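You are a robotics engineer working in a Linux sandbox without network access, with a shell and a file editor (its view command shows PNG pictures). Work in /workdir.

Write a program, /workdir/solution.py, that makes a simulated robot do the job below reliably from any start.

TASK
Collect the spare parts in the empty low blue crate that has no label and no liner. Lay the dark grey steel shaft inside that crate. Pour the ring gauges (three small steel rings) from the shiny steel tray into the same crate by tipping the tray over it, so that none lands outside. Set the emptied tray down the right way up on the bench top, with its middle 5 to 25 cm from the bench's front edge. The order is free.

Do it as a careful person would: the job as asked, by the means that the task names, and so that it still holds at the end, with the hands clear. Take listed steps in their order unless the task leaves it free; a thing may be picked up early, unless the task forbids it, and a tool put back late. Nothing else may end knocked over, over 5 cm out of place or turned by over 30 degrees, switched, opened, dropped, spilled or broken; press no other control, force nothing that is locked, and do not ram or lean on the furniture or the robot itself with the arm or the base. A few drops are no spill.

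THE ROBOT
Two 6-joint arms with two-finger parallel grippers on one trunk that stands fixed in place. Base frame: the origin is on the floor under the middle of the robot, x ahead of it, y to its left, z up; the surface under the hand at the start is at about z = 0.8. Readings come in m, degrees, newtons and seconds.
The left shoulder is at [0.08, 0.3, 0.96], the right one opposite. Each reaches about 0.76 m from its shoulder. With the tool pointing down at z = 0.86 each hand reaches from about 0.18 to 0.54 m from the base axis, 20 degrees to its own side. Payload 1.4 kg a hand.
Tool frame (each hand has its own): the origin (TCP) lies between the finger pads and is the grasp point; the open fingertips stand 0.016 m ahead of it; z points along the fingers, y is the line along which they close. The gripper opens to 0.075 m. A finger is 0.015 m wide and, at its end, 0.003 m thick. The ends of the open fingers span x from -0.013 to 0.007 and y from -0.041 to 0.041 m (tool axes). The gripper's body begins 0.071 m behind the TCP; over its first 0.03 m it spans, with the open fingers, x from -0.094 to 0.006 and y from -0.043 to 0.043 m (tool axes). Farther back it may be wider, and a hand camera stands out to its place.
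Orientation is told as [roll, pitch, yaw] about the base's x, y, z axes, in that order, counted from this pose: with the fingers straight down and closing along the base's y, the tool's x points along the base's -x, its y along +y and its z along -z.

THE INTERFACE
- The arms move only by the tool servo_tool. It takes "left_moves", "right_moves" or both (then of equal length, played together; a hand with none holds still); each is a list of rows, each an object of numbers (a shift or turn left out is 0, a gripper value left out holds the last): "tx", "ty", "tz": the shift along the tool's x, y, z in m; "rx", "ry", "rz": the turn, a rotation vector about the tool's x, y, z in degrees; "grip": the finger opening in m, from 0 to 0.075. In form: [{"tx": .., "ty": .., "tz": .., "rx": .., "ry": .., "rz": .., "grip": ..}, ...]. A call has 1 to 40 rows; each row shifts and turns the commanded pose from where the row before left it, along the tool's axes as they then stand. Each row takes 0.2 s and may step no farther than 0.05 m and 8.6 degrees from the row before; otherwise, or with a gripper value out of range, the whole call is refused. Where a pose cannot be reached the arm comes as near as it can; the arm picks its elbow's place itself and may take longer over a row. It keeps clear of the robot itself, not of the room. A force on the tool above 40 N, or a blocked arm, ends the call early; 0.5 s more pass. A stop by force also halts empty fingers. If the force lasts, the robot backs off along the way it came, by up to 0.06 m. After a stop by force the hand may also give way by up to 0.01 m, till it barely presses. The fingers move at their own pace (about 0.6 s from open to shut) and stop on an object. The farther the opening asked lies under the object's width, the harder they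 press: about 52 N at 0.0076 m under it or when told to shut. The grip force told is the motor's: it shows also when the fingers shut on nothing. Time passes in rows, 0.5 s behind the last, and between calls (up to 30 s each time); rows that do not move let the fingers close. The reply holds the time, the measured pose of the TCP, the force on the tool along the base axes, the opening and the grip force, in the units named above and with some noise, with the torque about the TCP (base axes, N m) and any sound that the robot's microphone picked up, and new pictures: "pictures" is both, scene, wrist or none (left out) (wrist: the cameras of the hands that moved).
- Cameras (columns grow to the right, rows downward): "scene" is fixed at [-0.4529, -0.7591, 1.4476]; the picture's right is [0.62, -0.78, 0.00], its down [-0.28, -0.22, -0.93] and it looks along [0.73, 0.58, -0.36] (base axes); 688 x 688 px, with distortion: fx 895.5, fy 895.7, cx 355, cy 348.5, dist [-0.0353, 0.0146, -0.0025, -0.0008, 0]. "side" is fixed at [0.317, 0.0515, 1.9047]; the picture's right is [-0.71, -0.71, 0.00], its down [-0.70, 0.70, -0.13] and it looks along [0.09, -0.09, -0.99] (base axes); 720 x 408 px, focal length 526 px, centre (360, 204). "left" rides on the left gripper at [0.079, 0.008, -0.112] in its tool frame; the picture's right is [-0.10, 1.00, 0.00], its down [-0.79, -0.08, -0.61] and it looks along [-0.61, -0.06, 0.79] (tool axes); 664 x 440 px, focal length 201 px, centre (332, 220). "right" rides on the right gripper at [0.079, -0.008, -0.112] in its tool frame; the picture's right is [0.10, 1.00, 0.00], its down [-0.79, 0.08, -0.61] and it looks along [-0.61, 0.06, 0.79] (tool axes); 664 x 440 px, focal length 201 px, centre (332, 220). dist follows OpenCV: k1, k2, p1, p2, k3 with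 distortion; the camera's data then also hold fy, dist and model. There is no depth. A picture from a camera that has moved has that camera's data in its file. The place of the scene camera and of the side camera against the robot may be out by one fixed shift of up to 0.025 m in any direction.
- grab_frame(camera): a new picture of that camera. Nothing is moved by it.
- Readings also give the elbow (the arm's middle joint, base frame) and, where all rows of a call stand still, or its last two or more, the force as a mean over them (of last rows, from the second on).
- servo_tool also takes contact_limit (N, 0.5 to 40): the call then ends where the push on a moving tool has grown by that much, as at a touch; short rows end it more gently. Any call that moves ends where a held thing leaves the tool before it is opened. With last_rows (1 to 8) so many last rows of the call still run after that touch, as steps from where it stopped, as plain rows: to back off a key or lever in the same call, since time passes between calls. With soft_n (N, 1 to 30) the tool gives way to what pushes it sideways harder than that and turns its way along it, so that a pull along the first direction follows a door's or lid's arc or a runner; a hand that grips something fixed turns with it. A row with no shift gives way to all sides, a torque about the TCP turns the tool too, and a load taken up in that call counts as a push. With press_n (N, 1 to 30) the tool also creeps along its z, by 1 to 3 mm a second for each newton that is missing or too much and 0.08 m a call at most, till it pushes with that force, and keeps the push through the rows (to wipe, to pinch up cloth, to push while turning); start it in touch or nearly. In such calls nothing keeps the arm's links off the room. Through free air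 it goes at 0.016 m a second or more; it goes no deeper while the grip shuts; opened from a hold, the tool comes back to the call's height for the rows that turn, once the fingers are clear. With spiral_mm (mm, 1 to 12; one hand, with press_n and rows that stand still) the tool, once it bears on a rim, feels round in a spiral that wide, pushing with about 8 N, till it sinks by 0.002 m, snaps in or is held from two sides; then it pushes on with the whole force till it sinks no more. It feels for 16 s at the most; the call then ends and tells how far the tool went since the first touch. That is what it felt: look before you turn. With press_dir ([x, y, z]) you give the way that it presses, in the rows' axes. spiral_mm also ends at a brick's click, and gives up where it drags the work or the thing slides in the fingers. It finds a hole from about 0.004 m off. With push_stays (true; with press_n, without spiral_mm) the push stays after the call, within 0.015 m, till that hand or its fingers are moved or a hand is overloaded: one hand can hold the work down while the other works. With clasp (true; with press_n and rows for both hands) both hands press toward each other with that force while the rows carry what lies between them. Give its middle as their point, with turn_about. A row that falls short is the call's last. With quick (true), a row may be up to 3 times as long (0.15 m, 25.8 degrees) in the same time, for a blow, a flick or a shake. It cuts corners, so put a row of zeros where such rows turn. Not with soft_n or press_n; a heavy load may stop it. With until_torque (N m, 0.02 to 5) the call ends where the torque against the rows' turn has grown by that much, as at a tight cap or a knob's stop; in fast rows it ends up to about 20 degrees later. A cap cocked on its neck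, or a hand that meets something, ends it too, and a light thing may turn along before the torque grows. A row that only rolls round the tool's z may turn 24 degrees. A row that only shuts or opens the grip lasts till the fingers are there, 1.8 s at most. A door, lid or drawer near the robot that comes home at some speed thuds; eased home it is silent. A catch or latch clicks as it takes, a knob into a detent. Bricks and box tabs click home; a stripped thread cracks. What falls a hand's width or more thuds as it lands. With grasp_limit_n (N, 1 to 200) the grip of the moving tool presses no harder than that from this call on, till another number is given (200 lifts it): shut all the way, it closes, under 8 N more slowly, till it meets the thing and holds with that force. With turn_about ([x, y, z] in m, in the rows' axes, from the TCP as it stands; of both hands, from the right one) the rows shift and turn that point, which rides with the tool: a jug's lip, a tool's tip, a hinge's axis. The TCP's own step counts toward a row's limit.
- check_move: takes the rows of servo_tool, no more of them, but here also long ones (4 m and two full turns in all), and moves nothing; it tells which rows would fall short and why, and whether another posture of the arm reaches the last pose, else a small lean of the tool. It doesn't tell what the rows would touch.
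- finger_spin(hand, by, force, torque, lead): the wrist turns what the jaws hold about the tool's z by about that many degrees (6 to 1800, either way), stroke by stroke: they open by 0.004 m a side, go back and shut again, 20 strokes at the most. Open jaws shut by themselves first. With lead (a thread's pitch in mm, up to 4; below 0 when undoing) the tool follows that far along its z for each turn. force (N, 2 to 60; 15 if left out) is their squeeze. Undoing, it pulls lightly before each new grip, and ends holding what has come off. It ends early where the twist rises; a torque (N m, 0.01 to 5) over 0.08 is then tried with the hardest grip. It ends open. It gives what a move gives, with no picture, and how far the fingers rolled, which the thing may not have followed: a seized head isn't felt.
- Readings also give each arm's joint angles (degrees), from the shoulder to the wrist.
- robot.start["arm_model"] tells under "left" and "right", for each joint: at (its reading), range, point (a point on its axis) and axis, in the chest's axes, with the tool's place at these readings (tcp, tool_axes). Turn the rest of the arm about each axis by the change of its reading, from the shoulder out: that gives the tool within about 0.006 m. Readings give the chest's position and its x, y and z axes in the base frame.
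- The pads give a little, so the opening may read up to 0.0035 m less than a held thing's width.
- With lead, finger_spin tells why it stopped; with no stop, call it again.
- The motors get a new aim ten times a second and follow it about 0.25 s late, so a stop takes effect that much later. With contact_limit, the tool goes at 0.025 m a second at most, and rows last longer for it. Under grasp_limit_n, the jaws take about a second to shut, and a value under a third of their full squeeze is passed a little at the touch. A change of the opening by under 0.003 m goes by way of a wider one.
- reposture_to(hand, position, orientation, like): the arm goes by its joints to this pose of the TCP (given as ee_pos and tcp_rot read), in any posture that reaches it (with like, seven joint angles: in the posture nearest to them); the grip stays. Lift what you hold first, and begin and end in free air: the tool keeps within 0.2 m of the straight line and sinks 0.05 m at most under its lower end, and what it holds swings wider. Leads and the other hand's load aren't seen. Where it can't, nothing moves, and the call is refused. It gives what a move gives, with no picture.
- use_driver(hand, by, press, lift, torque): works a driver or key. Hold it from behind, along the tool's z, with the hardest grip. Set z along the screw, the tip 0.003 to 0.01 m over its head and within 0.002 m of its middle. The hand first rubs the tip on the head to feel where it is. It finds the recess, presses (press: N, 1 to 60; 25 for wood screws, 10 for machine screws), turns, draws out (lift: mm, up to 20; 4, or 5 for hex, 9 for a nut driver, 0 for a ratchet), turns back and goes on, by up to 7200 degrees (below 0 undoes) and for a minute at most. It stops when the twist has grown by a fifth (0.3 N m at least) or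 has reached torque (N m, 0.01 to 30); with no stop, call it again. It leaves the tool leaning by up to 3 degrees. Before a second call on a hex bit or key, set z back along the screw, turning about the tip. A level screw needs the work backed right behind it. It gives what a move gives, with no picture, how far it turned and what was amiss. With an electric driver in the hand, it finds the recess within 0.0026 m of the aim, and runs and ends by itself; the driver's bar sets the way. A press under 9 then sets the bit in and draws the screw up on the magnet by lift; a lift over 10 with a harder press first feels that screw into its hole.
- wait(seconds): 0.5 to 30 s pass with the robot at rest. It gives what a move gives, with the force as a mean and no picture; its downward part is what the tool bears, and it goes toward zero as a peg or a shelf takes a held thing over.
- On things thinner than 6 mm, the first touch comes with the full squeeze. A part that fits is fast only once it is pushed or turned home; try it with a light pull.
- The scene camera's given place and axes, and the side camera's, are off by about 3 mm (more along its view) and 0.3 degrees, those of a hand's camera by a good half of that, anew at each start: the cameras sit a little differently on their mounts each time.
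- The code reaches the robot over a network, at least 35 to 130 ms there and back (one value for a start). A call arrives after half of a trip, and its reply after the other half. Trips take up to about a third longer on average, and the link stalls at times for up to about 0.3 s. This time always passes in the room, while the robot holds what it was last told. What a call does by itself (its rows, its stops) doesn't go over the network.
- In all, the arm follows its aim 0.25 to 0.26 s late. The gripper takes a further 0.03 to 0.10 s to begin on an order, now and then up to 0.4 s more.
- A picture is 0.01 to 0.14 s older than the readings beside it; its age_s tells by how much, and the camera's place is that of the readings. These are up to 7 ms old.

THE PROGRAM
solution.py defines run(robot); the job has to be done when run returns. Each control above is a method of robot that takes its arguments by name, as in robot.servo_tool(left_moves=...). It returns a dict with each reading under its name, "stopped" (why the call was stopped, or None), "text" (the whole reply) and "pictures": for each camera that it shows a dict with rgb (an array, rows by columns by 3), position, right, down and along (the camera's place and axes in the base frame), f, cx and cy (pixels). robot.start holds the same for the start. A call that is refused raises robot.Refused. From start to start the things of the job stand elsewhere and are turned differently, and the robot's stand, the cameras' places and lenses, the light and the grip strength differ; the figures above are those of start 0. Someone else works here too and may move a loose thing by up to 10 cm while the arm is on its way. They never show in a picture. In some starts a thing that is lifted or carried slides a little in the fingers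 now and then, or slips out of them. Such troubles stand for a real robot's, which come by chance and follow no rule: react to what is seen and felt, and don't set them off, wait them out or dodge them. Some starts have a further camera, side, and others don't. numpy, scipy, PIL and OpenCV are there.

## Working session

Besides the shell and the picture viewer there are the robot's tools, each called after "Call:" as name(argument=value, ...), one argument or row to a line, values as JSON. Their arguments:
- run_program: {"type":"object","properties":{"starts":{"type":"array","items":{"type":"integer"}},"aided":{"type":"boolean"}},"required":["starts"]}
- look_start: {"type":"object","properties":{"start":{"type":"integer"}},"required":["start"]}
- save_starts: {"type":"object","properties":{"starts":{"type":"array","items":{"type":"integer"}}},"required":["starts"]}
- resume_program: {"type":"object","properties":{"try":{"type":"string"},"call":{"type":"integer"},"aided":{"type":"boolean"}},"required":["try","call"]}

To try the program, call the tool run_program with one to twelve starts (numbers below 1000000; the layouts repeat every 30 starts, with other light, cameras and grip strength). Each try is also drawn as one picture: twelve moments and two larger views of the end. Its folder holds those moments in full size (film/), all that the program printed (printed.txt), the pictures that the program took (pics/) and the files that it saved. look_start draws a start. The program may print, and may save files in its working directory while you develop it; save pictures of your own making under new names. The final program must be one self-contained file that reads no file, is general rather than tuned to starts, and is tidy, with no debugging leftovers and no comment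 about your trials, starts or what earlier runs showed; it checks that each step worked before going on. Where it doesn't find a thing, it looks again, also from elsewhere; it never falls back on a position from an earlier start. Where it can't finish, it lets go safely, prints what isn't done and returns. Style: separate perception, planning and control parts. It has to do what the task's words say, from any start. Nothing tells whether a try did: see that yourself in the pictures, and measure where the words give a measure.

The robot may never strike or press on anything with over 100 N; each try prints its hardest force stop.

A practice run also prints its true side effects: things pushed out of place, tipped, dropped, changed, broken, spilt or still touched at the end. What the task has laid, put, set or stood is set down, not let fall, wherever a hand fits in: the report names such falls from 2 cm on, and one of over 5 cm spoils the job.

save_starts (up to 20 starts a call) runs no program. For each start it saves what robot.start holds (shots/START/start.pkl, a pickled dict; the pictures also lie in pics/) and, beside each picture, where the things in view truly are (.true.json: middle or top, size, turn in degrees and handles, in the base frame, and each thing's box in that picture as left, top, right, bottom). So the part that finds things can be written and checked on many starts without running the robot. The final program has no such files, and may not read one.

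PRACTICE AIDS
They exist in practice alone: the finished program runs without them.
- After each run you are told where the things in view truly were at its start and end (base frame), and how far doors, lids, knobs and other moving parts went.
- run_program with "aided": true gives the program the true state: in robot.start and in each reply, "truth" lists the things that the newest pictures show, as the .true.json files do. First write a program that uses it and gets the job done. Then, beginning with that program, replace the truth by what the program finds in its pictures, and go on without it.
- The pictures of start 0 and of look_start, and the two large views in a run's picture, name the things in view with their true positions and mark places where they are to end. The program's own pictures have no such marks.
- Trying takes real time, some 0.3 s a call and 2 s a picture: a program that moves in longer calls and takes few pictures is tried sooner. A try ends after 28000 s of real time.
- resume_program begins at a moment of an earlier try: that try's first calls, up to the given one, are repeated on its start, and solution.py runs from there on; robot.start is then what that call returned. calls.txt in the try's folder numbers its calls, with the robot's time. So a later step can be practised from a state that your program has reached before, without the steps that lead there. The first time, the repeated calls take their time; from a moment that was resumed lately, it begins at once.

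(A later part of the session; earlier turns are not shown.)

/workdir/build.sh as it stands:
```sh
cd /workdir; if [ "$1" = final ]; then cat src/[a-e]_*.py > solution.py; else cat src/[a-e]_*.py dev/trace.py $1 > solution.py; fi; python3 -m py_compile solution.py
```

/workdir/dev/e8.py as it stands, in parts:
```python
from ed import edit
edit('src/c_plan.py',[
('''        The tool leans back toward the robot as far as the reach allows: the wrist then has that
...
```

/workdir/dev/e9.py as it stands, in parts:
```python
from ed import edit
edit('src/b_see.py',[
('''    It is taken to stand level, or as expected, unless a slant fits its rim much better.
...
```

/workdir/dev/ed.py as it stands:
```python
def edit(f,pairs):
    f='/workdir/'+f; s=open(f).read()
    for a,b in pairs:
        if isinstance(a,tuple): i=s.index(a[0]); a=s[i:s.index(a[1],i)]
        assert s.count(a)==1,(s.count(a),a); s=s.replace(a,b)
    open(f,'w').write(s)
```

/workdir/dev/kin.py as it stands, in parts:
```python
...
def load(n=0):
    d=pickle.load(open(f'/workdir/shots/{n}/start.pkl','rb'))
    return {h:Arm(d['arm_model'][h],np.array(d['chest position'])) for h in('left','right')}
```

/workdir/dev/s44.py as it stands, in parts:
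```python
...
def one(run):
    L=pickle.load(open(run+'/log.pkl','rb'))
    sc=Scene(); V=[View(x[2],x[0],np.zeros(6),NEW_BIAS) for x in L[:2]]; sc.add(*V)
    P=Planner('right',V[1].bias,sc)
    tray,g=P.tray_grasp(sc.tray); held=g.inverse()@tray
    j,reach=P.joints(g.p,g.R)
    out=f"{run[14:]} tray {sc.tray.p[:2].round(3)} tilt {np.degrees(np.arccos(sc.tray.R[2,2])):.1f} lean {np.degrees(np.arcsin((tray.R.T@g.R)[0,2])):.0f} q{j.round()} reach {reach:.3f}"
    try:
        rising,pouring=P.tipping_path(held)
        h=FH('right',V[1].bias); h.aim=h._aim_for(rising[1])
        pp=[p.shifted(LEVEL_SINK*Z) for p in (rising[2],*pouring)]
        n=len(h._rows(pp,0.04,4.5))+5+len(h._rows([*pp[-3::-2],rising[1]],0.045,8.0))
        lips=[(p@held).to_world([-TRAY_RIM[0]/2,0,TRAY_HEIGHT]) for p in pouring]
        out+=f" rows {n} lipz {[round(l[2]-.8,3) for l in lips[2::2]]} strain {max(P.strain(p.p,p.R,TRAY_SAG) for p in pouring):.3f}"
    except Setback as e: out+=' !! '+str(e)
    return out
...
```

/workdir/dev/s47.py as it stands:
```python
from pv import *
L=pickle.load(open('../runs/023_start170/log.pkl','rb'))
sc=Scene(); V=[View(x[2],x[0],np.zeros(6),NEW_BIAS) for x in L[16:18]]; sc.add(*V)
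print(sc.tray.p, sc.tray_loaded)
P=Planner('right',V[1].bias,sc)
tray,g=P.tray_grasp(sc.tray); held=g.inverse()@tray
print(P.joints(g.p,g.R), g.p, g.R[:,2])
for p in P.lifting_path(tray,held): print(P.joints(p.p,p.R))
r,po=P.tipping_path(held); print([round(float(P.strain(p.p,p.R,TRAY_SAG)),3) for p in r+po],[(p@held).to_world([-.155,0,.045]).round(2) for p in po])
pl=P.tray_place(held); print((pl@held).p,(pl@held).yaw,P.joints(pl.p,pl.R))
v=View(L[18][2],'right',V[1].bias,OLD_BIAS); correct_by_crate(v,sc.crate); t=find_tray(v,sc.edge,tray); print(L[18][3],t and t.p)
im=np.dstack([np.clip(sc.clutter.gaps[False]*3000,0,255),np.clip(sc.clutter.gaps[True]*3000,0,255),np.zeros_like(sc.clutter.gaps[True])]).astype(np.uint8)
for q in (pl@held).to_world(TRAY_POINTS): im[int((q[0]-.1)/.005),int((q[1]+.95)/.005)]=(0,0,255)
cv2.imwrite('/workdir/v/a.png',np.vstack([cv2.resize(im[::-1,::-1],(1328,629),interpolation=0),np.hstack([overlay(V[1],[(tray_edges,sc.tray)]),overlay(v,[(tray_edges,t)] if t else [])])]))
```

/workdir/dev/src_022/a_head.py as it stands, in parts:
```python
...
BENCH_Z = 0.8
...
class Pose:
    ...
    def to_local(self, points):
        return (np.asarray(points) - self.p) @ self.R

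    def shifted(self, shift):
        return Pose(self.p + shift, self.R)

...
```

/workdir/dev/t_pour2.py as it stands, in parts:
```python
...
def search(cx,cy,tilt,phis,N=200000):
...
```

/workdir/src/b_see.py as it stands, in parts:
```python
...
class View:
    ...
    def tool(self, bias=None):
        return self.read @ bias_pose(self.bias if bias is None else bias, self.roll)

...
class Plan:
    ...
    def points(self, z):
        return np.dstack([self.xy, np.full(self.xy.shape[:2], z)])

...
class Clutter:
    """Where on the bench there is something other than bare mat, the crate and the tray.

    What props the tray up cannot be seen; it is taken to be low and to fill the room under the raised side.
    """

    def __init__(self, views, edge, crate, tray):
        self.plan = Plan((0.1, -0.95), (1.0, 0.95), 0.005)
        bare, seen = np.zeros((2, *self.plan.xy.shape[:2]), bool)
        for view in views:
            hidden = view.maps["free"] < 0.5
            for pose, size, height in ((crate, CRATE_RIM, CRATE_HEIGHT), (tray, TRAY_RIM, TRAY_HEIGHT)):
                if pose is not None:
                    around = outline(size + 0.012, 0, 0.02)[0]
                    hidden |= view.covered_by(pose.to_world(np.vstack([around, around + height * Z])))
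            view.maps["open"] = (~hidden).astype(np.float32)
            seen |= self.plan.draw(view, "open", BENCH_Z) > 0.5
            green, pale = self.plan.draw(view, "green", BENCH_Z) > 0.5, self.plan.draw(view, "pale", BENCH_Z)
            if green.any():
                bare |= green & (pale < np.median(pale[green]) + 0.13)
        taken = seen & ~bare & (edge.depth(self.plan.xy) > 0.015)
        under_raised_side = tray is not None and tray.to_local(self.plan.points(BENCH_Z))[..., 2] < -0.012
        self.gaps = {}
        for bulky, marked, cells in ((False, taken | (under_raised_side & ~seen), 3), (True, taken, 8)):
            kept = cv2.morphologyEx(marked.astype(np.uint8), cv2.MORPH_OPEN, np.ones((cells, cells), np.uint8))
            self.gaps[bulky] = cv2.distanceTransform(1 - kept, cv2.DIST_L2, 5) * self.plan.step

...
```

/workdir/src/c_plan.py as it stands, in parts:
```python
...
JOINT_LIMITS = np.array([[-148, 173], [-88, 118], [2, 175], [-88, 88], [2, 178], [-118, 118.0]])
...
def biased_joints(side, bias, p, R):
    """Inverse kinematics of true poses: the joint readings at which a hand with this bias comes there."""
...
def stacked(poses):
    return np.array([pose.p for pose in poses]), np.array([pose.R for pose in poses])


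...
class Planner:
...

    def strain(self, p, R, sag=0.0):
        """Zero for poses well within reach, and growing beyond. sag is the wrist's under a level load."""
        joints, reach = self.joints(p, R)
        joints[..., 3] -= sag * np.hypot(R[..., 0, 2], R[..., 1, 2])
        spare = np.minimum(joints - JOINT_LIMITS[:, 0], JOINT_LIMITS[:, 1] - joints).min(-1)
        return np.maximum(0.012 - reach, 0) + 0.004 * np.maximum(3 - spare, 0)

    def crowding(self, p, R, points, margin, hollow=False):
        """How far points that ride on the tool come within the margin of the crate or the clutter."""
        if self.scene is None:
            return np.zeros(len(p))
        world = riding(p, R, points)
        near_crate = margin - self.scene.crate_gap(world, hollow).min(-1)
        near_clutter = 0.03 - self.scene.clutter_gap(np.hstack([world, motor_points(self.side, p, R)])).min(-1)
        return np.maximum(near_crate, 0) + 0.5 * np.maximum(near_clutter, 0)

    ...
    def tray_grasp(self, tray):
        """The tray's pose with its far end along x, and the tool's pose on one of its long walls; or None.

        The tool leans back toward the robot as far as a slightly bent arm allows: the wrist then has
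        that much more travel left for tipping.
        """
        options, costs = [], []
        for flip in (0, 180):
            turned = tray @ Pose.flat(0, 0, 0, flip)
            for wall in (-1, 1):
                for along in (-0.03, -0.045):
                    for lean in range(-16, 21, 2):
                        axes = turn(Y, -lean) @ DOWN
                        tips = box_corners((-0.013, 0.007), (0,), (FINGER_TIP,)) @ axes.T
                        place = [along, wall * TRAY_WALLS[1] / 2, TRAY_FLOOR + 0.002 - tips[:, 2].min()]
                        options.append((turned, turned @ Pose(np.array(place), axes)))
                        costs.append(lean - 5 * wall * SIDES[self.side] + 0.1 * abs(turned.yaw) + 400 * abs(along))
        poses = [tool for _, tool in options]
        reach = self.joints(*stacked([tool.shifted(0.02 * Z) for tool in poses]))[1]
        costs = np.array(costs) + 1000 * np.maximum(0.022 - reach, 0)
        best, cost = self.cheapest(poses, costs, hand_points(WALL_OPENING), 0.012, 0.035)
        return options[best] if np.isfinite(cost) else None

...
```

```bash
cd /workdir/dev; cat > e10.py <<'EOF'
from ed import edit
edit('src/c_plan.py',[
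(('''    def strain(self, p, R, sag=0.0):''','''    def crowding('''),
'''    def strain(self, p, R, sag=0.0, least_reach=0.012):
        """Zero for poses well within reach, and growing beyond. sag is the wrist's under a level load.

        Part of the bias lies in the joints, so they must keep off their stops as read and as they truly stand.
        """
        strains = []
        for bias in (self.bias, self.bias / 2):
            joints, reach = biased_joints(self.side, bias, p, R)
            joints[..., 3] -= sag * np.hypot(R[..., 0, 2], R[..., 1, 2])
            spare = np.minimum(joints - JOINT_LIMITS[:, 0], JOINT_LIMITS[:, 1] - joints).min(-1)
            strains.append(np.maximum(least_reach - reach, 0) + 0.004 * np.maximum(3 - spare, 0))
        return np.maximum(*strains)

'''),
('''        reach = self.joints(*stacked([tool.shifted(0.02 * Z) for tool in poses]))[1]
        costs = np.array(costs) + 1000 * np.maximum(0.022 - reach, 0)
''','''        lifted = stacked([tool.shifted(0.02 * Z) for tool in poses])
        costs = np.array(costs) + 1000 * self.strain(*lifted, least_reach=0.02)
'''),
])
edit('src/b_see.py',[
('''        under_raised_side = tray is not None and tray.to_local(self.plan.points(BENCH_Z))[..., 2] < -0.012
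''','''        under_raised_side = tray is not None and (-tray.to_local(self.plan.points(BENCH_Z))[..., 2]
                                                  > 1.5 * (tray.p[2] - BENCH_Z) + 0.001)
'''),
('''    What props the tray up cannot be seen; it is taken to be low and to fill the room under the raised side.
''','''    What props the tray up cannot be seen; it is taken to be low and to lie under the tray's highest quarter.
'''),
])
EOF
python3 e10.py; PYTHONPATH=.:$PYTHONPATH python3 s47.py; sed -i 's/round(l\[2\]-.8,3)/round(float(l[2])-.8,3)/; s/tilt {np.degrees(np.arccos(sc.tray.R\[2,2\])):.1f}/bias {V[1].bias[1]:.1f}/' s44.py; PYTHONPATH=.:$PYTHONPATH python3 s44.py '018_start152' '019_start161' '023*' '015_start138' '017_start150'
```

```text
[ 0.53  -0.398  0.816] True
(array([-17.929,  53.523,  58.431,  62.723,  91.343, -14.524]), np.float64(0.03870778571685912)) [ 0.494 -0.458  0.839] [-0.017 -0.042 -0.999]
(array([-17.929,  52.836,  55.126,  66.715,  91.343, -14.524]), np.float64(0.03325185872433617))
(array([-19.014,  52.079,  48.99 ,  75.346,  89.295, -15.647]), np.float64(0.024191418649460505))
(array([-19.393,  46.688,  48.686,  75.278,  87.619, -15.837]), np.float64(0.02377792211850699))
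(array([-20.345,  37.041,  56.588,  70.337,  85.49 , -16.323]), np.float64(0.035615069387762766))
[0.0, 0.0, 0.0, 0.0, 0.0, 0.0, 0.0, 0.0, 0.0, 0.0] [array([0.57, 0.05, 0.9 ]), array([0.57, 0.05, 0.9 ]), array([0.57, 0.05, 0.9 ]), array([0.57, 0.05, 0.9 ]), array([0.57, 0.05, 0.97]), array([0.57, 0.05, 1.02]), array([0.57, 0.05, 1.07])]
[ 0.486 -0.46   0.8  ] 75.0 (array([-16.633,  58.385,  54.875,  61.03 ,  94.771, -91.933]), np.float64(0.03285397928747519))
take_tray [ 0.53  -0.402  0.816]
018_start152 tray [ 0.518 -0.315] bias -0.2 lean -6 q[-10.  62.  48.  76.  90.  -8.] reach 0.023 rows 37 lipz [0.105, 0.115, 0.235] strain 0.000
019_start161 tray [ 0.514 -0.316] bias 1.5 lean -8 q[-10.  61.  50.  76.  90. -10.] reach 0.026 rows 35 lipz [0.105, 0.115, 0.235] strain 0.000
023_start170 tray [ 0.513 -0.368] bias 5.4 lean -6 q[-15.  56.  58.  66.  91. -15.] reach 0.039 rows 35 lipz [0.105, 0.165, 0.275] strain 0.000
023_start171 tray [ 0.418 -0.368] bias -3.2 lean -10 q[-19.  47.  79.  68.  93. -17.] reach 0.080 rows 34 lipz [0.105, 0.125, 0.205] strain 0.000
023_start172 tray [ 0.518 -0.367] bias -0.9 lean -2 q[-15.  60.  50.  72.  92. -19.] reach 0.026 rows 35 lipz [0.105, 0.155, 0.255] strain 0.000
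023_start173 tray [ 0.475 -0.319] bias -5.1 lean -8 q[-10.  58.  58.  77.  92. -10.] reach 0.038 rows 35 lipz [0.105, 0.115, 0.215] strain 0.000
023_start174 tray [ 0.469 -0.32 ] bias -2.6 lean -10 q[-11.  55.  63.  74.  92. -13.] reach 0.047 rows 35 lipz [0.105, 0.115, 0.215] strain 0.000
023_start175 tray [ 0.517 -0.265] bias -0.8 lean -6 q[-3. 61. 50. 76. 92. -1.] reach 0.026 rows 36 lipz [0.105, 0.115, 0.215] strain 0.000
023_start176 tray [ 0.421 -0.27 ] bias -2.6 lean -8 q[-4. 41. 89. 61. 93. -4.] reach 0.106 rows 35 lipz [0.105, 0.115, 0.225] strain 0.000
023_start177 tray [ 0.469 -0.313] bias 1.3 lean -8 q[-10.  48.  74.  65.  91. -13.] reach 0.069 rows 35 lipz [0.105, 0.125, 0.235] strain 0.000
023_start178 tray [ 0.464 -0.32 ] bias -0.1 lean -8 q[-11.  49.  73.  66.  92. -10.] reach 0.067 rows 36 lipz [0.105, 0.115, 0.225] strain 0.000
023_start179 tray [ 0.464 -0.373] bias -0.2 lean -12 q[-17.  56.  60.  75.  93. -19.] reach 0.042 rows 36 lipz [0.105, 0.105, 0.205] strain 0.000
023_start180 tray [ 0.466 -0.268] bias 0.7 lean -8 q[-4. 47. 76. 64. 90. -5.] reach 0.074 rows 35 lipz [0.105, 0.115, 0.225] strain 0.000
023_start29 tray [ 0.467 -0.37 ] bias -0.6 lean -10 q[-16.  55.  62.  73.  94. -19.] reach 0.046 rows 35 lipz [0.105, 0.125, 0.225] strain 0.000
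015_start138 tray [ 0.421 -0.269] bias 3.8 lean -10 q[-4. 37. 94. 56. 91. -3.] reach 0.120 rows 36 lipz [0.105, 0.125, 0.235] strain 0.000
017_start150 tray [ 0.467 -0.267] bias 0.7 lean -14 q[-4. 50. 73. 71. 90. -4.] reach 0.067 rows 34 lipz [0.105, 0.115, 0.205] strain 0.000
```

View /workdir/v/a.png

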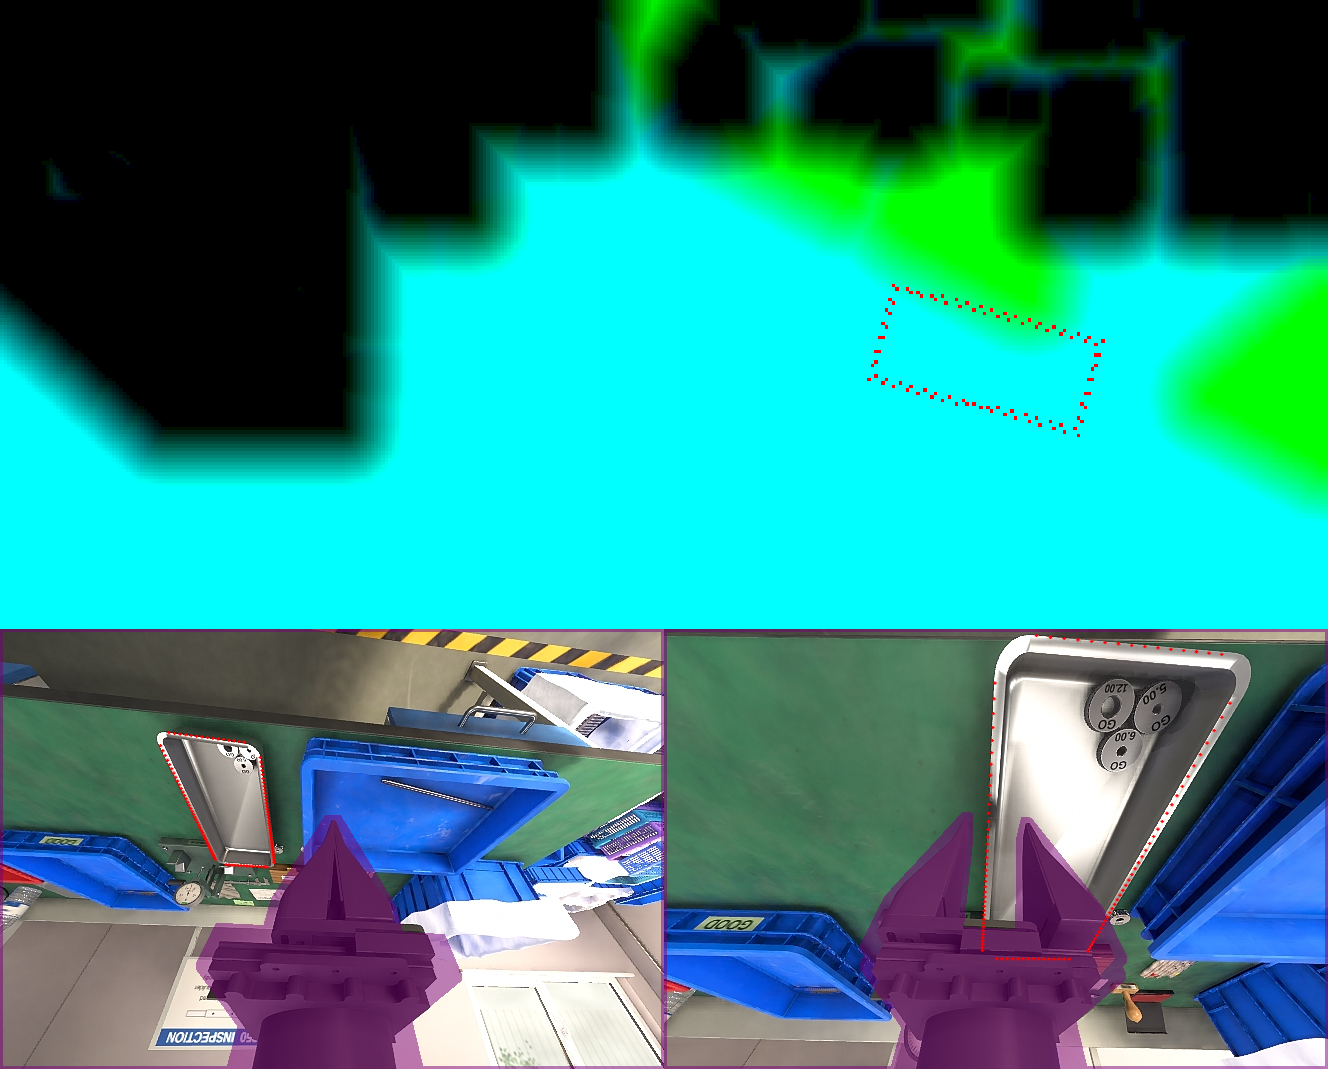

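```bash
cd /workdir; sh build.sh; cat > dev/sum.py <<'EOF'
import sys,glob,re,numpy as np
for d in sorted(glob.glob('/workdir/runs/'+sys.argv[1]+'*')):
    try: T=open(d+'/trace.txt').read().split('\n')
    except OSError: T=[]
    F=[(np.linalg.norm(np.array(m.group(1).split(','),float)),l[:9]) for l in T if (m:=re.search(r'F=\[(.*?)\]',l))]
    print(d[14:],'maxF',max(F) if F else '', '| surveys',sum(l.startswith('# scene') for l in T),'| turns',[l[15:] for l in T if l.startswith('# turn_in')],'| heard',[l.split('heard:')[1].strip()[:20] for l in T if 'heard:' in l])
    for l in T:
        if 'SETBACK' in l or 'NOT conf' in l: print('    ',l[:170])
EOF
```

```text
(no output)
```

Call:
run_program(
  starts=[170,180,200,202,205,212,221,230],
)

```text
start 170: the program ran to its end; ended at 143 s after 83 calls; force stops 0; side effects: none; picture: runs/028_start170/film.png
truly, at the start (base frame, m): dark steel shaft middle [0.464, 0.248, 0.805], turned -18.0 degrees; empty low crate top [0.525, -0.05, 0.814], turned 0.0 degrees; steel wash tray middle [0.52, -0.37, 0.822], turned 0.0 degrees; empty low crate middle [0.525, -0.05, 0.837], turned 0.0 degrees; 12 mm GO ring gauge middle [0.428, -0.37, 0.809], turned -90.0 degrees; 6 mm GO ring gauge middle [0.52, -0.37, 0.809], turned -90.0 degrees; 5 mm GO ring gauge middle [0.474, -0.37, 0.809], turned -90.0 degrees; front of the inspection bench top [0.515, -0.6, 0.8], turned -90.0 degrees; 8 mm GO ring gauge middle [0.685, -0.335, 0.805], turned -103.0 degrees; 10 mm GO ring gauge middle [0.685, -0.255, 0.805], turned -78.0 degrees; left bench drawer middle [0.543, 0.13, 0.652], slid to 0.0 (shut 0.0, open 0.34); magnifying glass middle [0.53, 0.18, 0.628], turned -80.0 degrees; steel shaft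 middle [0.736, 0.25, 0.819], turned -90.0 degrees; steel shaft middle [0.746, 0.248, 0.819], turned -90.0 degrees; steel shaft middle [0.756, 0.251, 0.819], turned -90.0 degrees; steel shaft middle [0.766, 0.251, 0.819], turned -90.0 degrees
truly, at the end (base frame, m): dark steel shaft middle [0.48, -0.01, 0.819], turned 84.0 degrees; empty low crate top [0.525, -0.05, 0.814], turned 0.0 degrees; steel wash tray middle [0.497, -0.462, 0.822], turned -74.0 degrees; empty low crate middle [0.525, -0.05, 0.837], turned 0.0 degrees; 12 mm GO ring gauge middle [0.496, 0.038, 0.825], turned -114.0 degrees; 6 mm GO ring gauge middle [0.411, 0.074, 0.819], turned 169.0 degrees; 5 mm GO ring gauge middle [0.579, 0.033, 0.819], turned -100.0 degrees; front of the inspection bench top [0.515, -0.6, 0.8], turned -90.0 degrees; 10 mm GO ring gauge middle [0.685, -0.255, 0.805], turned -78.0 degrees; steel shaft middle [0.736, 0.25, 0.819], turned -90.0 degrees; 8 mm GO ring gauge middle [0.685, -0.335, 0.805], turned -103.0 degrees; left bench drawer middle [0.543, 0.13, 0.652], slid to 0.0 (shut 0.0, open 0.34); steel shaft middle [0.746, 0.248, 0.819], turned -90.0 degrees; steel shaft middle [0.756, 0.251, 0.819], turned -90.0 degrees; magnifying glass middle [0.53, 0.18, 0.628], turned -80.0 degrees; steel shaft middle [0.766, 0.251, 0.819], turned -90.0 degrees
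truly, parts that move: left bench drawer slides from 0 (shut) to 340 (open) mm: 0 at the start, 0 to 0 on the way, 0 at the end; dial plunger slides from 0 (shut) to 8 (open) mm: -0 at the start, -0 to -0 on the way, -0 at the end; dial arm turns from 0 (shut) to 100 (open) degrees: -0 at the start, -0 to -0 on the way, -0 at the end; lid of the gauge case turns from 0 (shut) to 105 (open) degrees: -0 at the start, -0 to -0 on the way, -0 at the end; dial needle turns from 0 (shut) to 576 (open) degrees: -0.1 at the start, -0.1 to -0.1 on the way, -0.1 at the end; sliding jaw of the caliper slides from 0 (shut) to 130 (open) mm: 20 at the start, 20 to 20 on the way, 20 at the end
The job is done.

start 180: the program ran to its end; ended at 134 s after 79 calls; force stops 0; side effects: none; picture: runs/028_start180/film.png
truly, at the start (base frame, m): dark steel shaft middle [0.445, 0.324, 0.805], turned -1.0 degrees; empty low crate top [0.475, 0.05, 0.814], turned 0.0 degrees; steel wash tray middle [0.47, -0.27, 0.822], turned 0.0 degrees; empty low crate middle [0.475, 0.05, 0.837], turned 0.0 degrees; 12 mm GO ring gauge middle [0.378, -0.27, 0.809], turned -90.0 degrees; 6 mm GO ring gauge middle [0.47, -0.27, 0.809], turned -90.0 degrees; 5 mm GO ring gauge middle [0.424, -0.27, 0.809], turned -90.0 degrees; front of the inspection bench top [0.465, -0.5, 0.8], turned -90.0 degrees; 8 mm GO ring gauge middle [0.635, -0.235, 0.805], turned -103.0 degrees; left bench drawer middle [0.493, 0.23, 0.652], slid to 0.0 (shut 0.0, open 0.34); steel shaft middle [0.665, 0.35, 0.819], turned -90.0 degrees; 10 mm GO ring gauge middle [0.635, -0.155, 0.805], turned -78.0 degrees; steel shaft middle [0.675, 0.352, 0.819], turned -90.0 degrees; steel shaft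 middle [0.686, 0.35, 0.819], turned -90.0 degrees; steel shaft middle [0.696, 0.348, 0.819], turned -90.0 degrees; steel shaft middle [0.706, 0.351, 0.819], turned -90.0 degrees
truly, at the end (base frame, m): dark steel shaft middle [0.414, 0.062, 0.819], turned -90.0 degrees; empty low crate top [0.475, 0.05, 0.814], turned 0.0 degrees; steel wash tray middle [0.456, -0.376, 0.822], turned -75.0 degrees; empty low crate middle [0.475, 0.05, 0.837], turned 0.0 degrees; 12 mm GO ring gauge middle [0.451, 0.047, 0.819], turned -25.0 degrees; 6 mm GO ring gauge middle [0.463, 0.118, 0.819], turned 98.0 degrees; 5 mm GO ring gauge middle [0.503, 0.088, 0.819], turned -76.0 degrees; front of the inspection bench top [0.465, -0.5, 0.8], turned -90.0 degrees; 8 mm GO ring gauge middle [0.635, -0.235, 0.805], turned -103.0 degrees; 10 mm GO ring gauge middle [0.635, -0.155, 0.805], turned -78.0 degrees; left bench drawer middle [0.493, 0.23, 0.652], slid to 0.0 (shut 0.0, open 0.34); steel shaft middle [0.665, 0.35, 0.819], turned -90.0 degrees; dial arm middle [0.688, -0.434, 0.925], turned to -0.0 degrees (shut 0.0, open 100.0)
truly, parts that move: left bench drawer slides from 0 (shut) to 340 (open) mm: 0 at the start, 0 to 0 on the way, 0 at the end; dial arm turns from 0 (shut) to 100 (open) degrees: -0 at the start, -0 to -0 on the way, -0 at the end; lid of the gauge case turns from 0 (shut) to 105 (open) degrees: -0 at the start, -0 to -0 on the way, -0 at the end; sliding jaw of the caliper slides from 0 (shut) to 130 (open) mm: 20 at the start, 20 to 20 on the way, 20 at the end; dial plunger slides from 0 (shut) to 8 (open) mm: -0 at the start, -0 to -0 on the way, -0 at the end
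The job is done.

start 200: the program ran to its end; ended at 135 s after 81 calls; force stops 0; side effects: none; picture: runs/028_start200/film.png
truly, at the start (base frame, m): dark steel shaft middle [0.464, 0.248, 0.805], turned -18.0 degrees; empty low crate top [0.525, -0.05, 0.814], turned 0.0 degrees; steel wash tray middle [0.52, -0.37, 0.822], turned 0.0 degrees; empty low crate middle [0.525, -0.05, 0.837], turned 0.0 degrees; 12 mm GO ring gauge middle [0.428, -0.37, 0.809], turned -90.0 degrees; 6 mm GO ring gauge middle [0.52, -0.37, 0.809], turned -90.0 degrees; 5 mm GO ring gauge middle [0.474, -0.37, 0.809], turned -90.0 degrees; front of the inspection bench top [0.515, -0.6, 0.8], turned -90.0 degrees; 8 mm GO ring gauge middle [0.685, -0.335, 0.805], turned -103.0 degrees; 10 mm GO ring gauge middle [0.685, -0.255, 0.805], turned -78.0 degrees; left bench drawer middle [0.543, 0.13, 0.652], slid to 0.0 (shut 0.0, open 0.34); steel shaft middle [0.736, 0.25, 0.819], turned -90.0 degrees; steel shaft middle [0.746, 0.248, 0.819], turned -90.0 degrees; steel shaft middle [0.756, 0.251, 0.819], turned -90.0 degrees; steel shaft middle [0.766, 0.251, 0.819], turned -90.0 degrees; steel shaft middle [0.776, 0.251, 0.819], turned -90.0 degrees
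truly, at the end (base frame, m): dark steel shaft middle [0.464, -0.03, 0.819], turned 87.0 degrees; empty low crate top [0.525, -0.05, 0.814], turned 0.0 degrees; steel wash tray middle [0.512, -0.476, 0.822], turned -76.0 degrees; empty low crate middle [0.525, -0.05, 0.837], turned 0.0 degrees; 12 mm GO ring gauge middle [0.475, -0.092, 0.83], turned -117.0 degrees; 6 mm GO ring gauge middle [0.519, 0.063, 0.819], turned 42.0 degrees; 5 mm GO ring gauge middle [0.524, 0.031, 0.819], turned 126.0 degrees; front of the inspection bench top [0.515, -0.6, 0.8], turned -90.0 degrees; 10 mm GO ring gauge middle [0.685, -0.255, 0.805], turned -78.0 degrees; 8 mm GO ring gauge middle [0.685, -0.335, 0.805], turned -103.0 degrees
truly, parts that move: left bench drawer slides from 0 (shut) to 340 (open) mm: 0 at the start, 0 to 0 on the way, 0 at the end; dial needle turns from 0 (shut) to 576 (open) degrees: -0.1 at the start, -0.1 to -0.1 on the way, -0.1 at the end; dial plunger slides from 0 (shut) to 8 (open) mm: -0 at the start, -0 to -0 on the way, -0 at the end; dial arm turns from 0 (shut) to 100 (open) degrees: -0 at the start, -0 to -0 on the way, -0 at the end; lid of the gauge case turns from 0 (shut) to 105 (open) degrees: -0 at the start, -0 to -0 on the way, -0 at the end; sliding jaw of the caliper slides from 0 (shut) to 130 (open) mm: 20 at the start, 20 to 20 on the way, 20 at the end
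The job is done.

start 202: the program ran to its end; ended at 143 s after 84 calls; force stops 0; side effects: none; picture: runs/028_start202/film.png
truly, at the start (base frame, m): dark steel shaft middle [0.547, 0.352, 0.805], turned -26.0 degrees; empty low crate top [0.525, -0.05, 0.814], turned 0.0 degrees; steel wash tray middle [0.52, -0.37, 0.822], turned 0.0 degrees; empty low crate middle [0.525, -0.05, 0.837], turned 0.0 degrees; 12 mm GO ring gauge middle [0.428, -0.37, 0.809], turned -90.0 degrees; 6 mm GO ring gauge middle [0.52, -0.37, 0.809], turned -90.0 degrees; 5 mm GO ring gauge middle [0.474, -0.37, 0.809], turned -90.0 degrees; front of the inspection bench top [0.515, -0.6, 0.8], turned -90.0 degrees; 8 mm GO ring gauge middle [0.685, -0.335, 0.805], turned -103.0 degrees; 10 mm GO ring gauge middle [0.685, -0.255, 0.805], turned -78.0 degrees; dial plunger middle [0.725, -0.53, 0.874], slid to -0.0 (shut 0.0, open 0.008); dial arm middle [0.738, -0.534, 0.925], turned to -0.0 degrees (shut 0.0, open 100.0); lid of the gauge case middle [0.829, -0.3, 0.824], turned to -0.0 degrees (shut 0.0, open 105.0); wooden gauge case middle [0.83, -0.3, 0.81], turned -90.0 degrees
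truly, at the end (base frame, m): dark steel shaft middle [0.46, -0.038, 0.819], turned -88.0 degrees; empty low crate top [0.525, -0.05, 0.814], turned 0.0 degrees; steel wash tray middle [0.506, -0.472, 0.822], turned -76.0 degrees; empty low crate middle [0.525, -0.05, 0.837], turned 0.0 degrees; 12 mm GO ring gauge middle [0.505, -0.045, 0.819], turned 108.0 degrees; 6 mm GO ring gauge middle [0.41, -0.221, 0.83], turned -92.0 degrees; 5 mm GO ring gauge middle [0.511, 0.121, 0.819], turned 89.0 degrees; front of the inspection bench top [0.515, -0.6, 0.8], turned -90.0 degrees; 10 mm GO ring gauge middle [0.685, -0.255, 0.805], turned -78.0 degrees; left bench drawer middle [0.543, 0.13, 0.652], slid to 0.0 (shut 0.0, open 0.34); 8 mm GO ring gauge middle [0.685, -0.335, 0.805], turned -103.0 degrees; steel shaft middle [0.766, 0.251, 0.819], turned -90.0 degrees; steel shaft middle [0.776, 0.251, 0.819], turned -90.0 degrees; steel shaft middle [0.787, 0.249, 0.819], turned -90.0 degrees; steel shaft middle [0.801, -0.106, 0.805], turned -180.0 degrees; steel shaft middle [0.797, -0.075, 0.805], turned 180.0 degrees
truly, parts that move: dial plunger slides from 0 (shut) to 8 (open) mm: -0 at the start, -0 to -0 on the way, -0 at the end; dial arm turns from 0 (shut) to 100 (open) degrees: -0 at the start, -0 to -0 on the way, -0 at the end; lid of the gauge case turns from 0 (shut) to 105 (open) degrees: -0 at the start, -0 to -0 on the way, -0 at the end; left bench drawer slides from 0 (shut) to 340 (open) mm: 0 at the start, 0 to 0 on the way, 0 at the end; dial needle turns from 0 (shut) to 576 (open) degrees: -0.1 at the start, -0.1 to -0.1 on the way, -0.1 at the end; sliding jaw of the caliper slides from 0 (shut) to 130 (open) mm: 20 at the start, 20 to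 20 on the way, 20 at the end
The job is done.

start 205: the program ran to its end; ended at 131 s after 77 calls; force stops 0; side effects: none; picture: runs/028_start205/film.png
truly, at the start (base frame, m): dark steel shaft middle [0.535, 0.322, 0.805], turned 6.0 degrees; empty low crate top [0.525, 0.05, 0.814], turned 0.0 degrees; steel wash tray middle [0.52, -0.27, 0.822], turned 0.0 degrees; empty low crate middle [0.525, 0.05, 0.837], turned 0.0 degrees; 12 mm GO ring gauge middle [0.428, -0.27, 0.809], turned -90.0 degrees; 6 mm GO ring gauge middle [0.52, -0.27, 0.809], turned -90.0 degrees; 5 mm GO ring gauge middle [0.474, -0.27, 0.809], turned -90.0 degrees; front of the inspection bench top [0.515, -0.5, 0.8], turned -90.0 degrees; 8 mm GO ring gauge middle [0.685, -0.235, 0.805], turned -103.0 degrees; 10 mm GO ring gauge middle [0.685, -0.155, 0.805], turned -78.0 degrees; dial plunger middle [0.725, -0.43, 0.874], slid to -0.0 (shut 0.0, open 0.008); dial arm middle [0.738, -0.434, 0.925], turned to -0.0 degrees (shut 0.0, open 100.0); lid of the gauge case middle [0.829, -0.2, 0.824], turned to -0.0 degrees (shut 0.0, open 105.0)
truly, at the end (base frame, m): dark steel shaft middle [0.436, 0.06, 0.819], turned -90.0 degrees; empty low crate top [0.525, 0.05, 0.814], turned 0.0 degrees; steel wash tray middle [0.496, -0.39, 0.822], turned -75.0 degrees; empty low crate middle [0.525, 0.05, 0.837], turned 0.0 degrees; 12 mm GO ring gauge middle [0.5, 0.026, 0.819], turned -43.0 degrees; 6 mm GO ring gauge middle [0.535, 0.033, 0.819], turned -16.0 degrees; 5 mm GO ring gauge middle [0.503, 0.056, 0.824], turned -82.0 degrees; front of the inspection bench top [0.515, -0.5, 0.8], turned -90.0 degrees; 8 mm GO ring gauge middle [0.685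, -0.235, 0.805], turned -103.0 degrees; 10 mm GO ring gauge middle [0.685, -0.155, 0.805], turned -78.0 degrees
truly, parts that move: dial plunger slides from 0 (shut) to 8 (open) mm: -0 at the start, -0 to -0 on the way, -0 at the end; dial arm turns from 0 (shut) to 100 (open) degrees: -0 at the start, -0 to -0 on the way, -0 at the end; lid of the gauge case turns from 0 (shut) to 105 (open) degrees: -0 at the start, -0 to -0 on the way, -0 at the end; left bench drawer slides from 0 (shut) to 340 (open) mm: 0 at the start, 0 to 0 on the way, 0 at the end; dial needle turns from 0 (shut) to 576 (open) degrees: -0.1 at the start, -0.1 to -0.1 on the way, -0.1 at the end; sliding jaw of the caliper slides from 0 (shut) to 130 (open) mm: 20 at the start, 20 to 20 on the way, 20 at the end
The job is done.

start 212: the program ran to its end; ended at 154 s after 89 calls; force stops 0; side effects: none; picture: runs/028_start212/film.png
truly, at the start (base frame, m): dark steel shaft middle [0.469, 0.395, 0.805], turned -76.0 degrees; empty low crate top [0.525, 0.0, 0.814], turned 0.0 degrees; steel wash tray middle [0.52, -0.32, 0.822], turned 0.0 degrees; empty low crate middle [0.525, 0.0, 0.837], turned 0.0 degrees; 12 mm GO ring gauge middle [0.428, -0.32, 0.809], turned -90.0 degrees; 6 mm GO ring gauge middle [0.52, -0.32, 0.809], turned -90.0 degrees; 5 mm GO ring gauge middle [0.474, -0.32, 0.809], turned -90.0 degrees; front of the inspection bench top [0.515, -0.55, 0.8], turned -90.0 degrees; 8 mm GO ring gauge middle [0.685, -0.285, 0.805], turned -103.0 degrees; 10 mm GO ring gauge middle [0.685, -0.205, 0.805], turned -78.0 degrees; dial plunger middle [0.725, -0.48, 0.874], slid to -0.0 (shut 0.0, open 0.008); dial arm middle [0.738, -0.484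, 0.925], turned to -0.0 degrees (shut 0.0, open 100.0); lid of the gauge case middle [0.829, -0.25, 0.824], turned to -0.0 degrees (shut 0.0, open 105.0); wooden gauge case middle [0.83, -0.25, 0.81], turned -90.0 degrees
truly, at the end (base frame, m): dark steel shaft middle [0.458, -0.004, 0.819], turned 80.0 degrees; empty low crate top [0.525, 0.0, 0.814], turned 0.0 degrees; steel wash tray middle [0.501, -0.434, 0.822], turned -76.0 degrees; empty low crate middle [0.525, 0.0, 0.837], turned 0.0 degrees; 12 mm GO ring gauge middle [0.473, -0.046, 0.819], turned 14.0 degrees; 6 mm GO ring gauge middle [0.41, 0.175, 0.829], turned -13.0 degrees; 5 mm GO ring gauge middle [0.514, 0.095, 0.819], turned 33.0 degrees; front of the inspection bench top [0.515, -0.55, 0.8], turned -90.0 degrees; 10 mm GO ring gauge middle [0.685, -0.205, 0.805], turned -78.0 degrees; 8 mm GO ring gauge middle [0.686, -0.285, 0.805], turned -103.0 degrees; left bench drawer middle [0.543, 0.18, 0.652], slid to 0.0 (shut 0.0, open 0.34); steel shaft middle [0.736, 0.3, 0.819], turned -90.0 degrees; steel shaft middle [0.746, 0.298, 0.819], turned -90.0 degrees; steel shaft middle [0.756, 0.301, 0.819], turned -90.0 degrees; steel shaft middle [0.766, 0.301, 0.819], turned -90.0 degrees; steel shaft middle [0.776, 0.301, 0.819], turned -90.0 degrees
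truly, parts that move: dial plunger slides from 0 (shut) to 8 (open) mm: -0 at the start, -0 to -0 on the way, -0 at the end; dial arm turns from 0 (shut) to 100 (open) degrees: -0 at the start, -0 to -0 on the way, -0 at the end; lid of the gauge case turns from 0 (shut) to 105 (open) degrees: -0 at the start, -0 to -0 on the way, -0 at the end; left bench drawer slides from 0 (shut) to 340 (open) mm: 0 at the start, 0 to 0 on the way, 0 at the end; dial needle turns from 0 (shut) to 576 (open) degrees: -0.1 at the start, -0.1 to -0.1 on the way, -0.1 at the end; sliding jaw of the caliper slides from 0 (shut) to 130 (open) mm: 20 at the start, 20 to 20 on the way, 20 at the end
The job is done.

start 221: the program ran to its end; ended at 129 s after 76 calls; force stops 0; side effects: none; picture: runs/028_start221/film.png
truly, at the start (base frame, m): dark steel shaft middle [0.509, 0.344, 0.805], turned 133.0 degrees; empty low crate top [0.525, 0.0, 0.814], turned 0.0 degrees; steel wash tray middle [0.52, -0.32, 0.822], turned 0.0 degrees; empty low crate middle [0.525, 0.0, 0.837], turned 0.0 degrees; 12 mm GO ring gauge middle [0.428, -0.32, 0.809], turned -90.0 degrees; 6 mm GO ring gauge middle [0.52, -0.32, 0.809], turned -90.0 degrees; 5 mm GO ring gauge middle [0.474, -0.32, 0.809], turned -90.0 degrees; front of the inspection bench top [0.515, -0.55, 0.8], turned -90.0 degrees; 8 mm GO ring gauge middle [0.685, -0.285, 0.805], turned -103.0 degrees; 10 mm GO ring gauge middle [0.685, -0.205, 0.805], turned -78.0 degrees; dial needle middle [0.714, -0.48, 0.931], turned to -0.1 degrees (shut 0.0, open 576.0); dial plunger middle [0.725, -0.48, 0.874], slid to -0.0 (shut 0.0, open 0.008); dial arm middle [0.738, -0.484, 0.925], turned to -0.0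 degrees (shut 0.0, open 100.0); lid of the gauge case middle [0.829, -0.25, 0.824], turned to -0.0 degrees (shut 0.0, open 105.0); wooden gauge case middle [0.83, -0.25, 0.81], turned -90.0 degrees
truly, at the end (base frame, m): dark steel shaft middle [0.476, 0.019, 0.819], turned 91.0 degrees; empty low crate top [0.525, 0.0, 0.814], turned 0.0 degrees; steel wash tray middle [0.507, -0.424, 0.822], turned -75.0 degrees; empty low crate middle [0.525, 0.0, 0.837], turned 0.0 degrees; 12 mm GO ring gauge middle [0.536, 0.07, 0.819], turned 5.0 degrees; 6 mm GO ring gauge middle [0.496, 0.108, 0.819], turned 99.0 degrees; 5 mm GO ring gauge middle [0.519, 0.018, 0.819], turned 27.0 degrees; front of the inspection bench top [0.515, -0.55, 0.8], turned -90.0 degrees; 10 mm GO ring gauge middle [0.685, -0.205, 0.805], turned -78.0 degrees; 8 mm GO ring gauge middle [0.685, -0.285, 0.805], turned -103.0 degrees
truly, parts that move: dial needle turns from 0 (shut) to 576 (open) degrees: -0.1 at the start, -0.1 to -0.1 on the way, -0.1 at the end; dial plunger slides from 0 (shut) to 8 (open) mm: -0 at the start, -0 to -0 on the way, -0 at the end; dial arm turns from 0 (shut) to 100 (open) degrees: -0 at the start, -0 to -0 on the way, -0 at the end; lid of the gauge case turns from 0 (shut) to 105 (open) degrees: -0 at the start, -0 to -0 on the way, -0 at the end; left bench drawer slides from 0 (shut) to 340 (open) mm: 0 at the start, 0 to 0 on the way, 0 at the end; sliding jaw of the caliper slides from 0 (shut) to 130 (open) mm: 20 at the start, 20 to 20 on the way, 20 at the end
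The job is done.

start 230: the program ran to its end; ended at 139 s after 85 calls; force stops 0; side effects: none; picture: runs/028_start230/film.png
truly, at the start (base frame, m): dark steel shaft middle [0.464, 0.248, 0.805], turned -18.0 degrees; empty low crate top [0.525, -0.05, 0.814], turned 0.0 degrees; steel wash tray middle [0.52, -0.37, 0.822], turned 0.0 degrees; empty low crate middle [0.525, -0.05, 0.837], turned 0.0 degrees; 12 mm GO ring gauge middle [0.428, -0.37, 0.809], turned -90.0 degrees; 6 mm GO ring gauge middle [0.52, -0.37, 0.809], turned -90.0 degrees; 5 mm GO ring gauge middle [0.474, -0.37, 0.809], turned -90.0 degrees; front of the inspection bench top [0.515, -0.6, 0.8], turned -90.0 degrees; 8 mm GO ring gauge middle [0.685, -0.335, 0.805], turned -103.0 degrees; 10 mm GO ring gauge middle [0.685, -0.255, 0.805], turned -78.0 degrees; left bench drawer middle [0.543, 0.13, 0.652], slid to 0.0 (shut 0.0, open 0.34); steel shaft middle [0.715, 0.25, 0.819], turned -90.0 degrees; magnifying glass middle [0.53, 0.18, 0.628], turned -80.0 degrees; steel shaft middle [0.725, 0.252, 0.819], turned -90.0 degrees; steel shaft middle [0.736, 0.25, 0.819], turned -90.0 degrees; steel shaft middle [0.746, 0.248, 0.819], turned -90.0 degrees
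truly, at the end (base frame, m): dark steel shaft middle [0.487, -0.035, 0.819], turned 80.0 degrees; empty low crate top [0.525, -0.05, 0.814], turned 0.0 degrees; steel wash tray middle [0.509, -0.483, 0.822], turned -75.0 degrees; empty low crate middle [0.525, -0.05, 0.837], turned 0.0 degrees; 12 mm GO ring gauge middle [0.519, 0.014, 0.819], turned -86.0 degrees; 6 mm GO ring gauge middle [0.571, -0.027, 0.819], turned 170.0 degrees; 5 mm GO ring gauge middle [0.632, 0.088, 0.83], turned -31.0 degrees; front of the inspection bench top [0.515, -0.6, 0.8], turned -90.0 degrees; 10 mm GO ring gauge middle [0.685, -0.255, 0.805], turned -78.0 degrees
truly, parts that move: left bench drawer slides from 0 (shut) to 340 (open) mm: 0 at the start, 0 to 0 on the way, 0 at the end; dial plunger slides from 0 (shut) to 8 (open) mm: -0 at the start, -0 to -0 on the way, -0 at the end; dial arm turns from 0 (shut) to 100 (open) degrees: -0 at the start, -0 to -0 on the way, -0 at the end; lid of the gauge case turns from 0 (shut) to 105 (open) degrees: -0 at the start, -0 to -0 on the way, -0 at the end; dial needle turns from 0 (shut) to 576 (open) degrees: -0.1 at the start, -0.1 to -0.1 on the way, -0.1 at the end; sliding jaw of the caliper slides from 0 (shut) to 130 (open) mm: 20 at the start, 20 to 20 on the way, 20 at the end
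The job is done.
```

```bash
cd /workdir; ls; wc -l src/*.py solution.py; python3 dev/sum.py 028 2>&1 | head -80
```

```text
__pycache__
build.sh
dev
mont.py
pics
runs
shots
solution.py
src
start0
tools_list.py
v
   147 src/a_head.py
   562 src/b_see.py
   289 src/c_plan.py
   170 src/d_ctl.py
   242 src/e_job.py
  1464 solution.py
  2874 total
028_start170 maxF (np.float64(20.280285994038646), 't=93.5 r ') | surveys 4 | turns ['3.0', '2.0', '9.0', '12.0'] | heard ['thud, thud']
     # crate NOT confirmed [ 1.   5.6 -0.1] [ 0. -2. -1.]
028_start180 maxF (np.float64(18.932775813387746), 't=95.0 r ') | surveys 3 | turns ['0.0', '0.0', '3.0', '5.0'] | heard ['thud, thud, thud']
028_start200 maxF (np.float64(19.41082172397655), 't=96.9 r ') | surveys 3 | turns ['0.0', '0.0', '0.0', '1.0'] | heard ['thud, thud']
028_start202 maxF (np.float64(20.00999750124922), 't=103.2 r') | surveys 4 | turns ['0.0', '0.0', '1.0', '5.0'] | heard ['thud, thud, thud']
028_start205 maxF (np.float64(20.43868880334548), 't=94.4 r ') | surveys 3 | turns ['0.0', '0.0', '0.0', '0.0'] | heard ['thud, thud, thud']
028_start212 maxF (np.float64(18.521878954360975), 't=101.5 r') | surveys 4 | turns ['1.0', '0.0', '0.0', '6.0', '6.0'] | heard ['thud, thud, thud']
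     # crate NOT confirmed [ 1.6  0.1 -2. ] [-1. -1. -0.]
028_start221 maxF (np.float64(19.887181801351343), 't=91.8 r ') | surveys 3 | turns ['0.0', '0.0', '0.0', '0.0'] | heard ['thud']
028_start230 maxF (np.float64(16.67872896835967), 't=96.7 r ') | surveys 3 | turns ['1.0', '1.0', '1.0', '4.0'] | heard ['thud, thud, thud']
```

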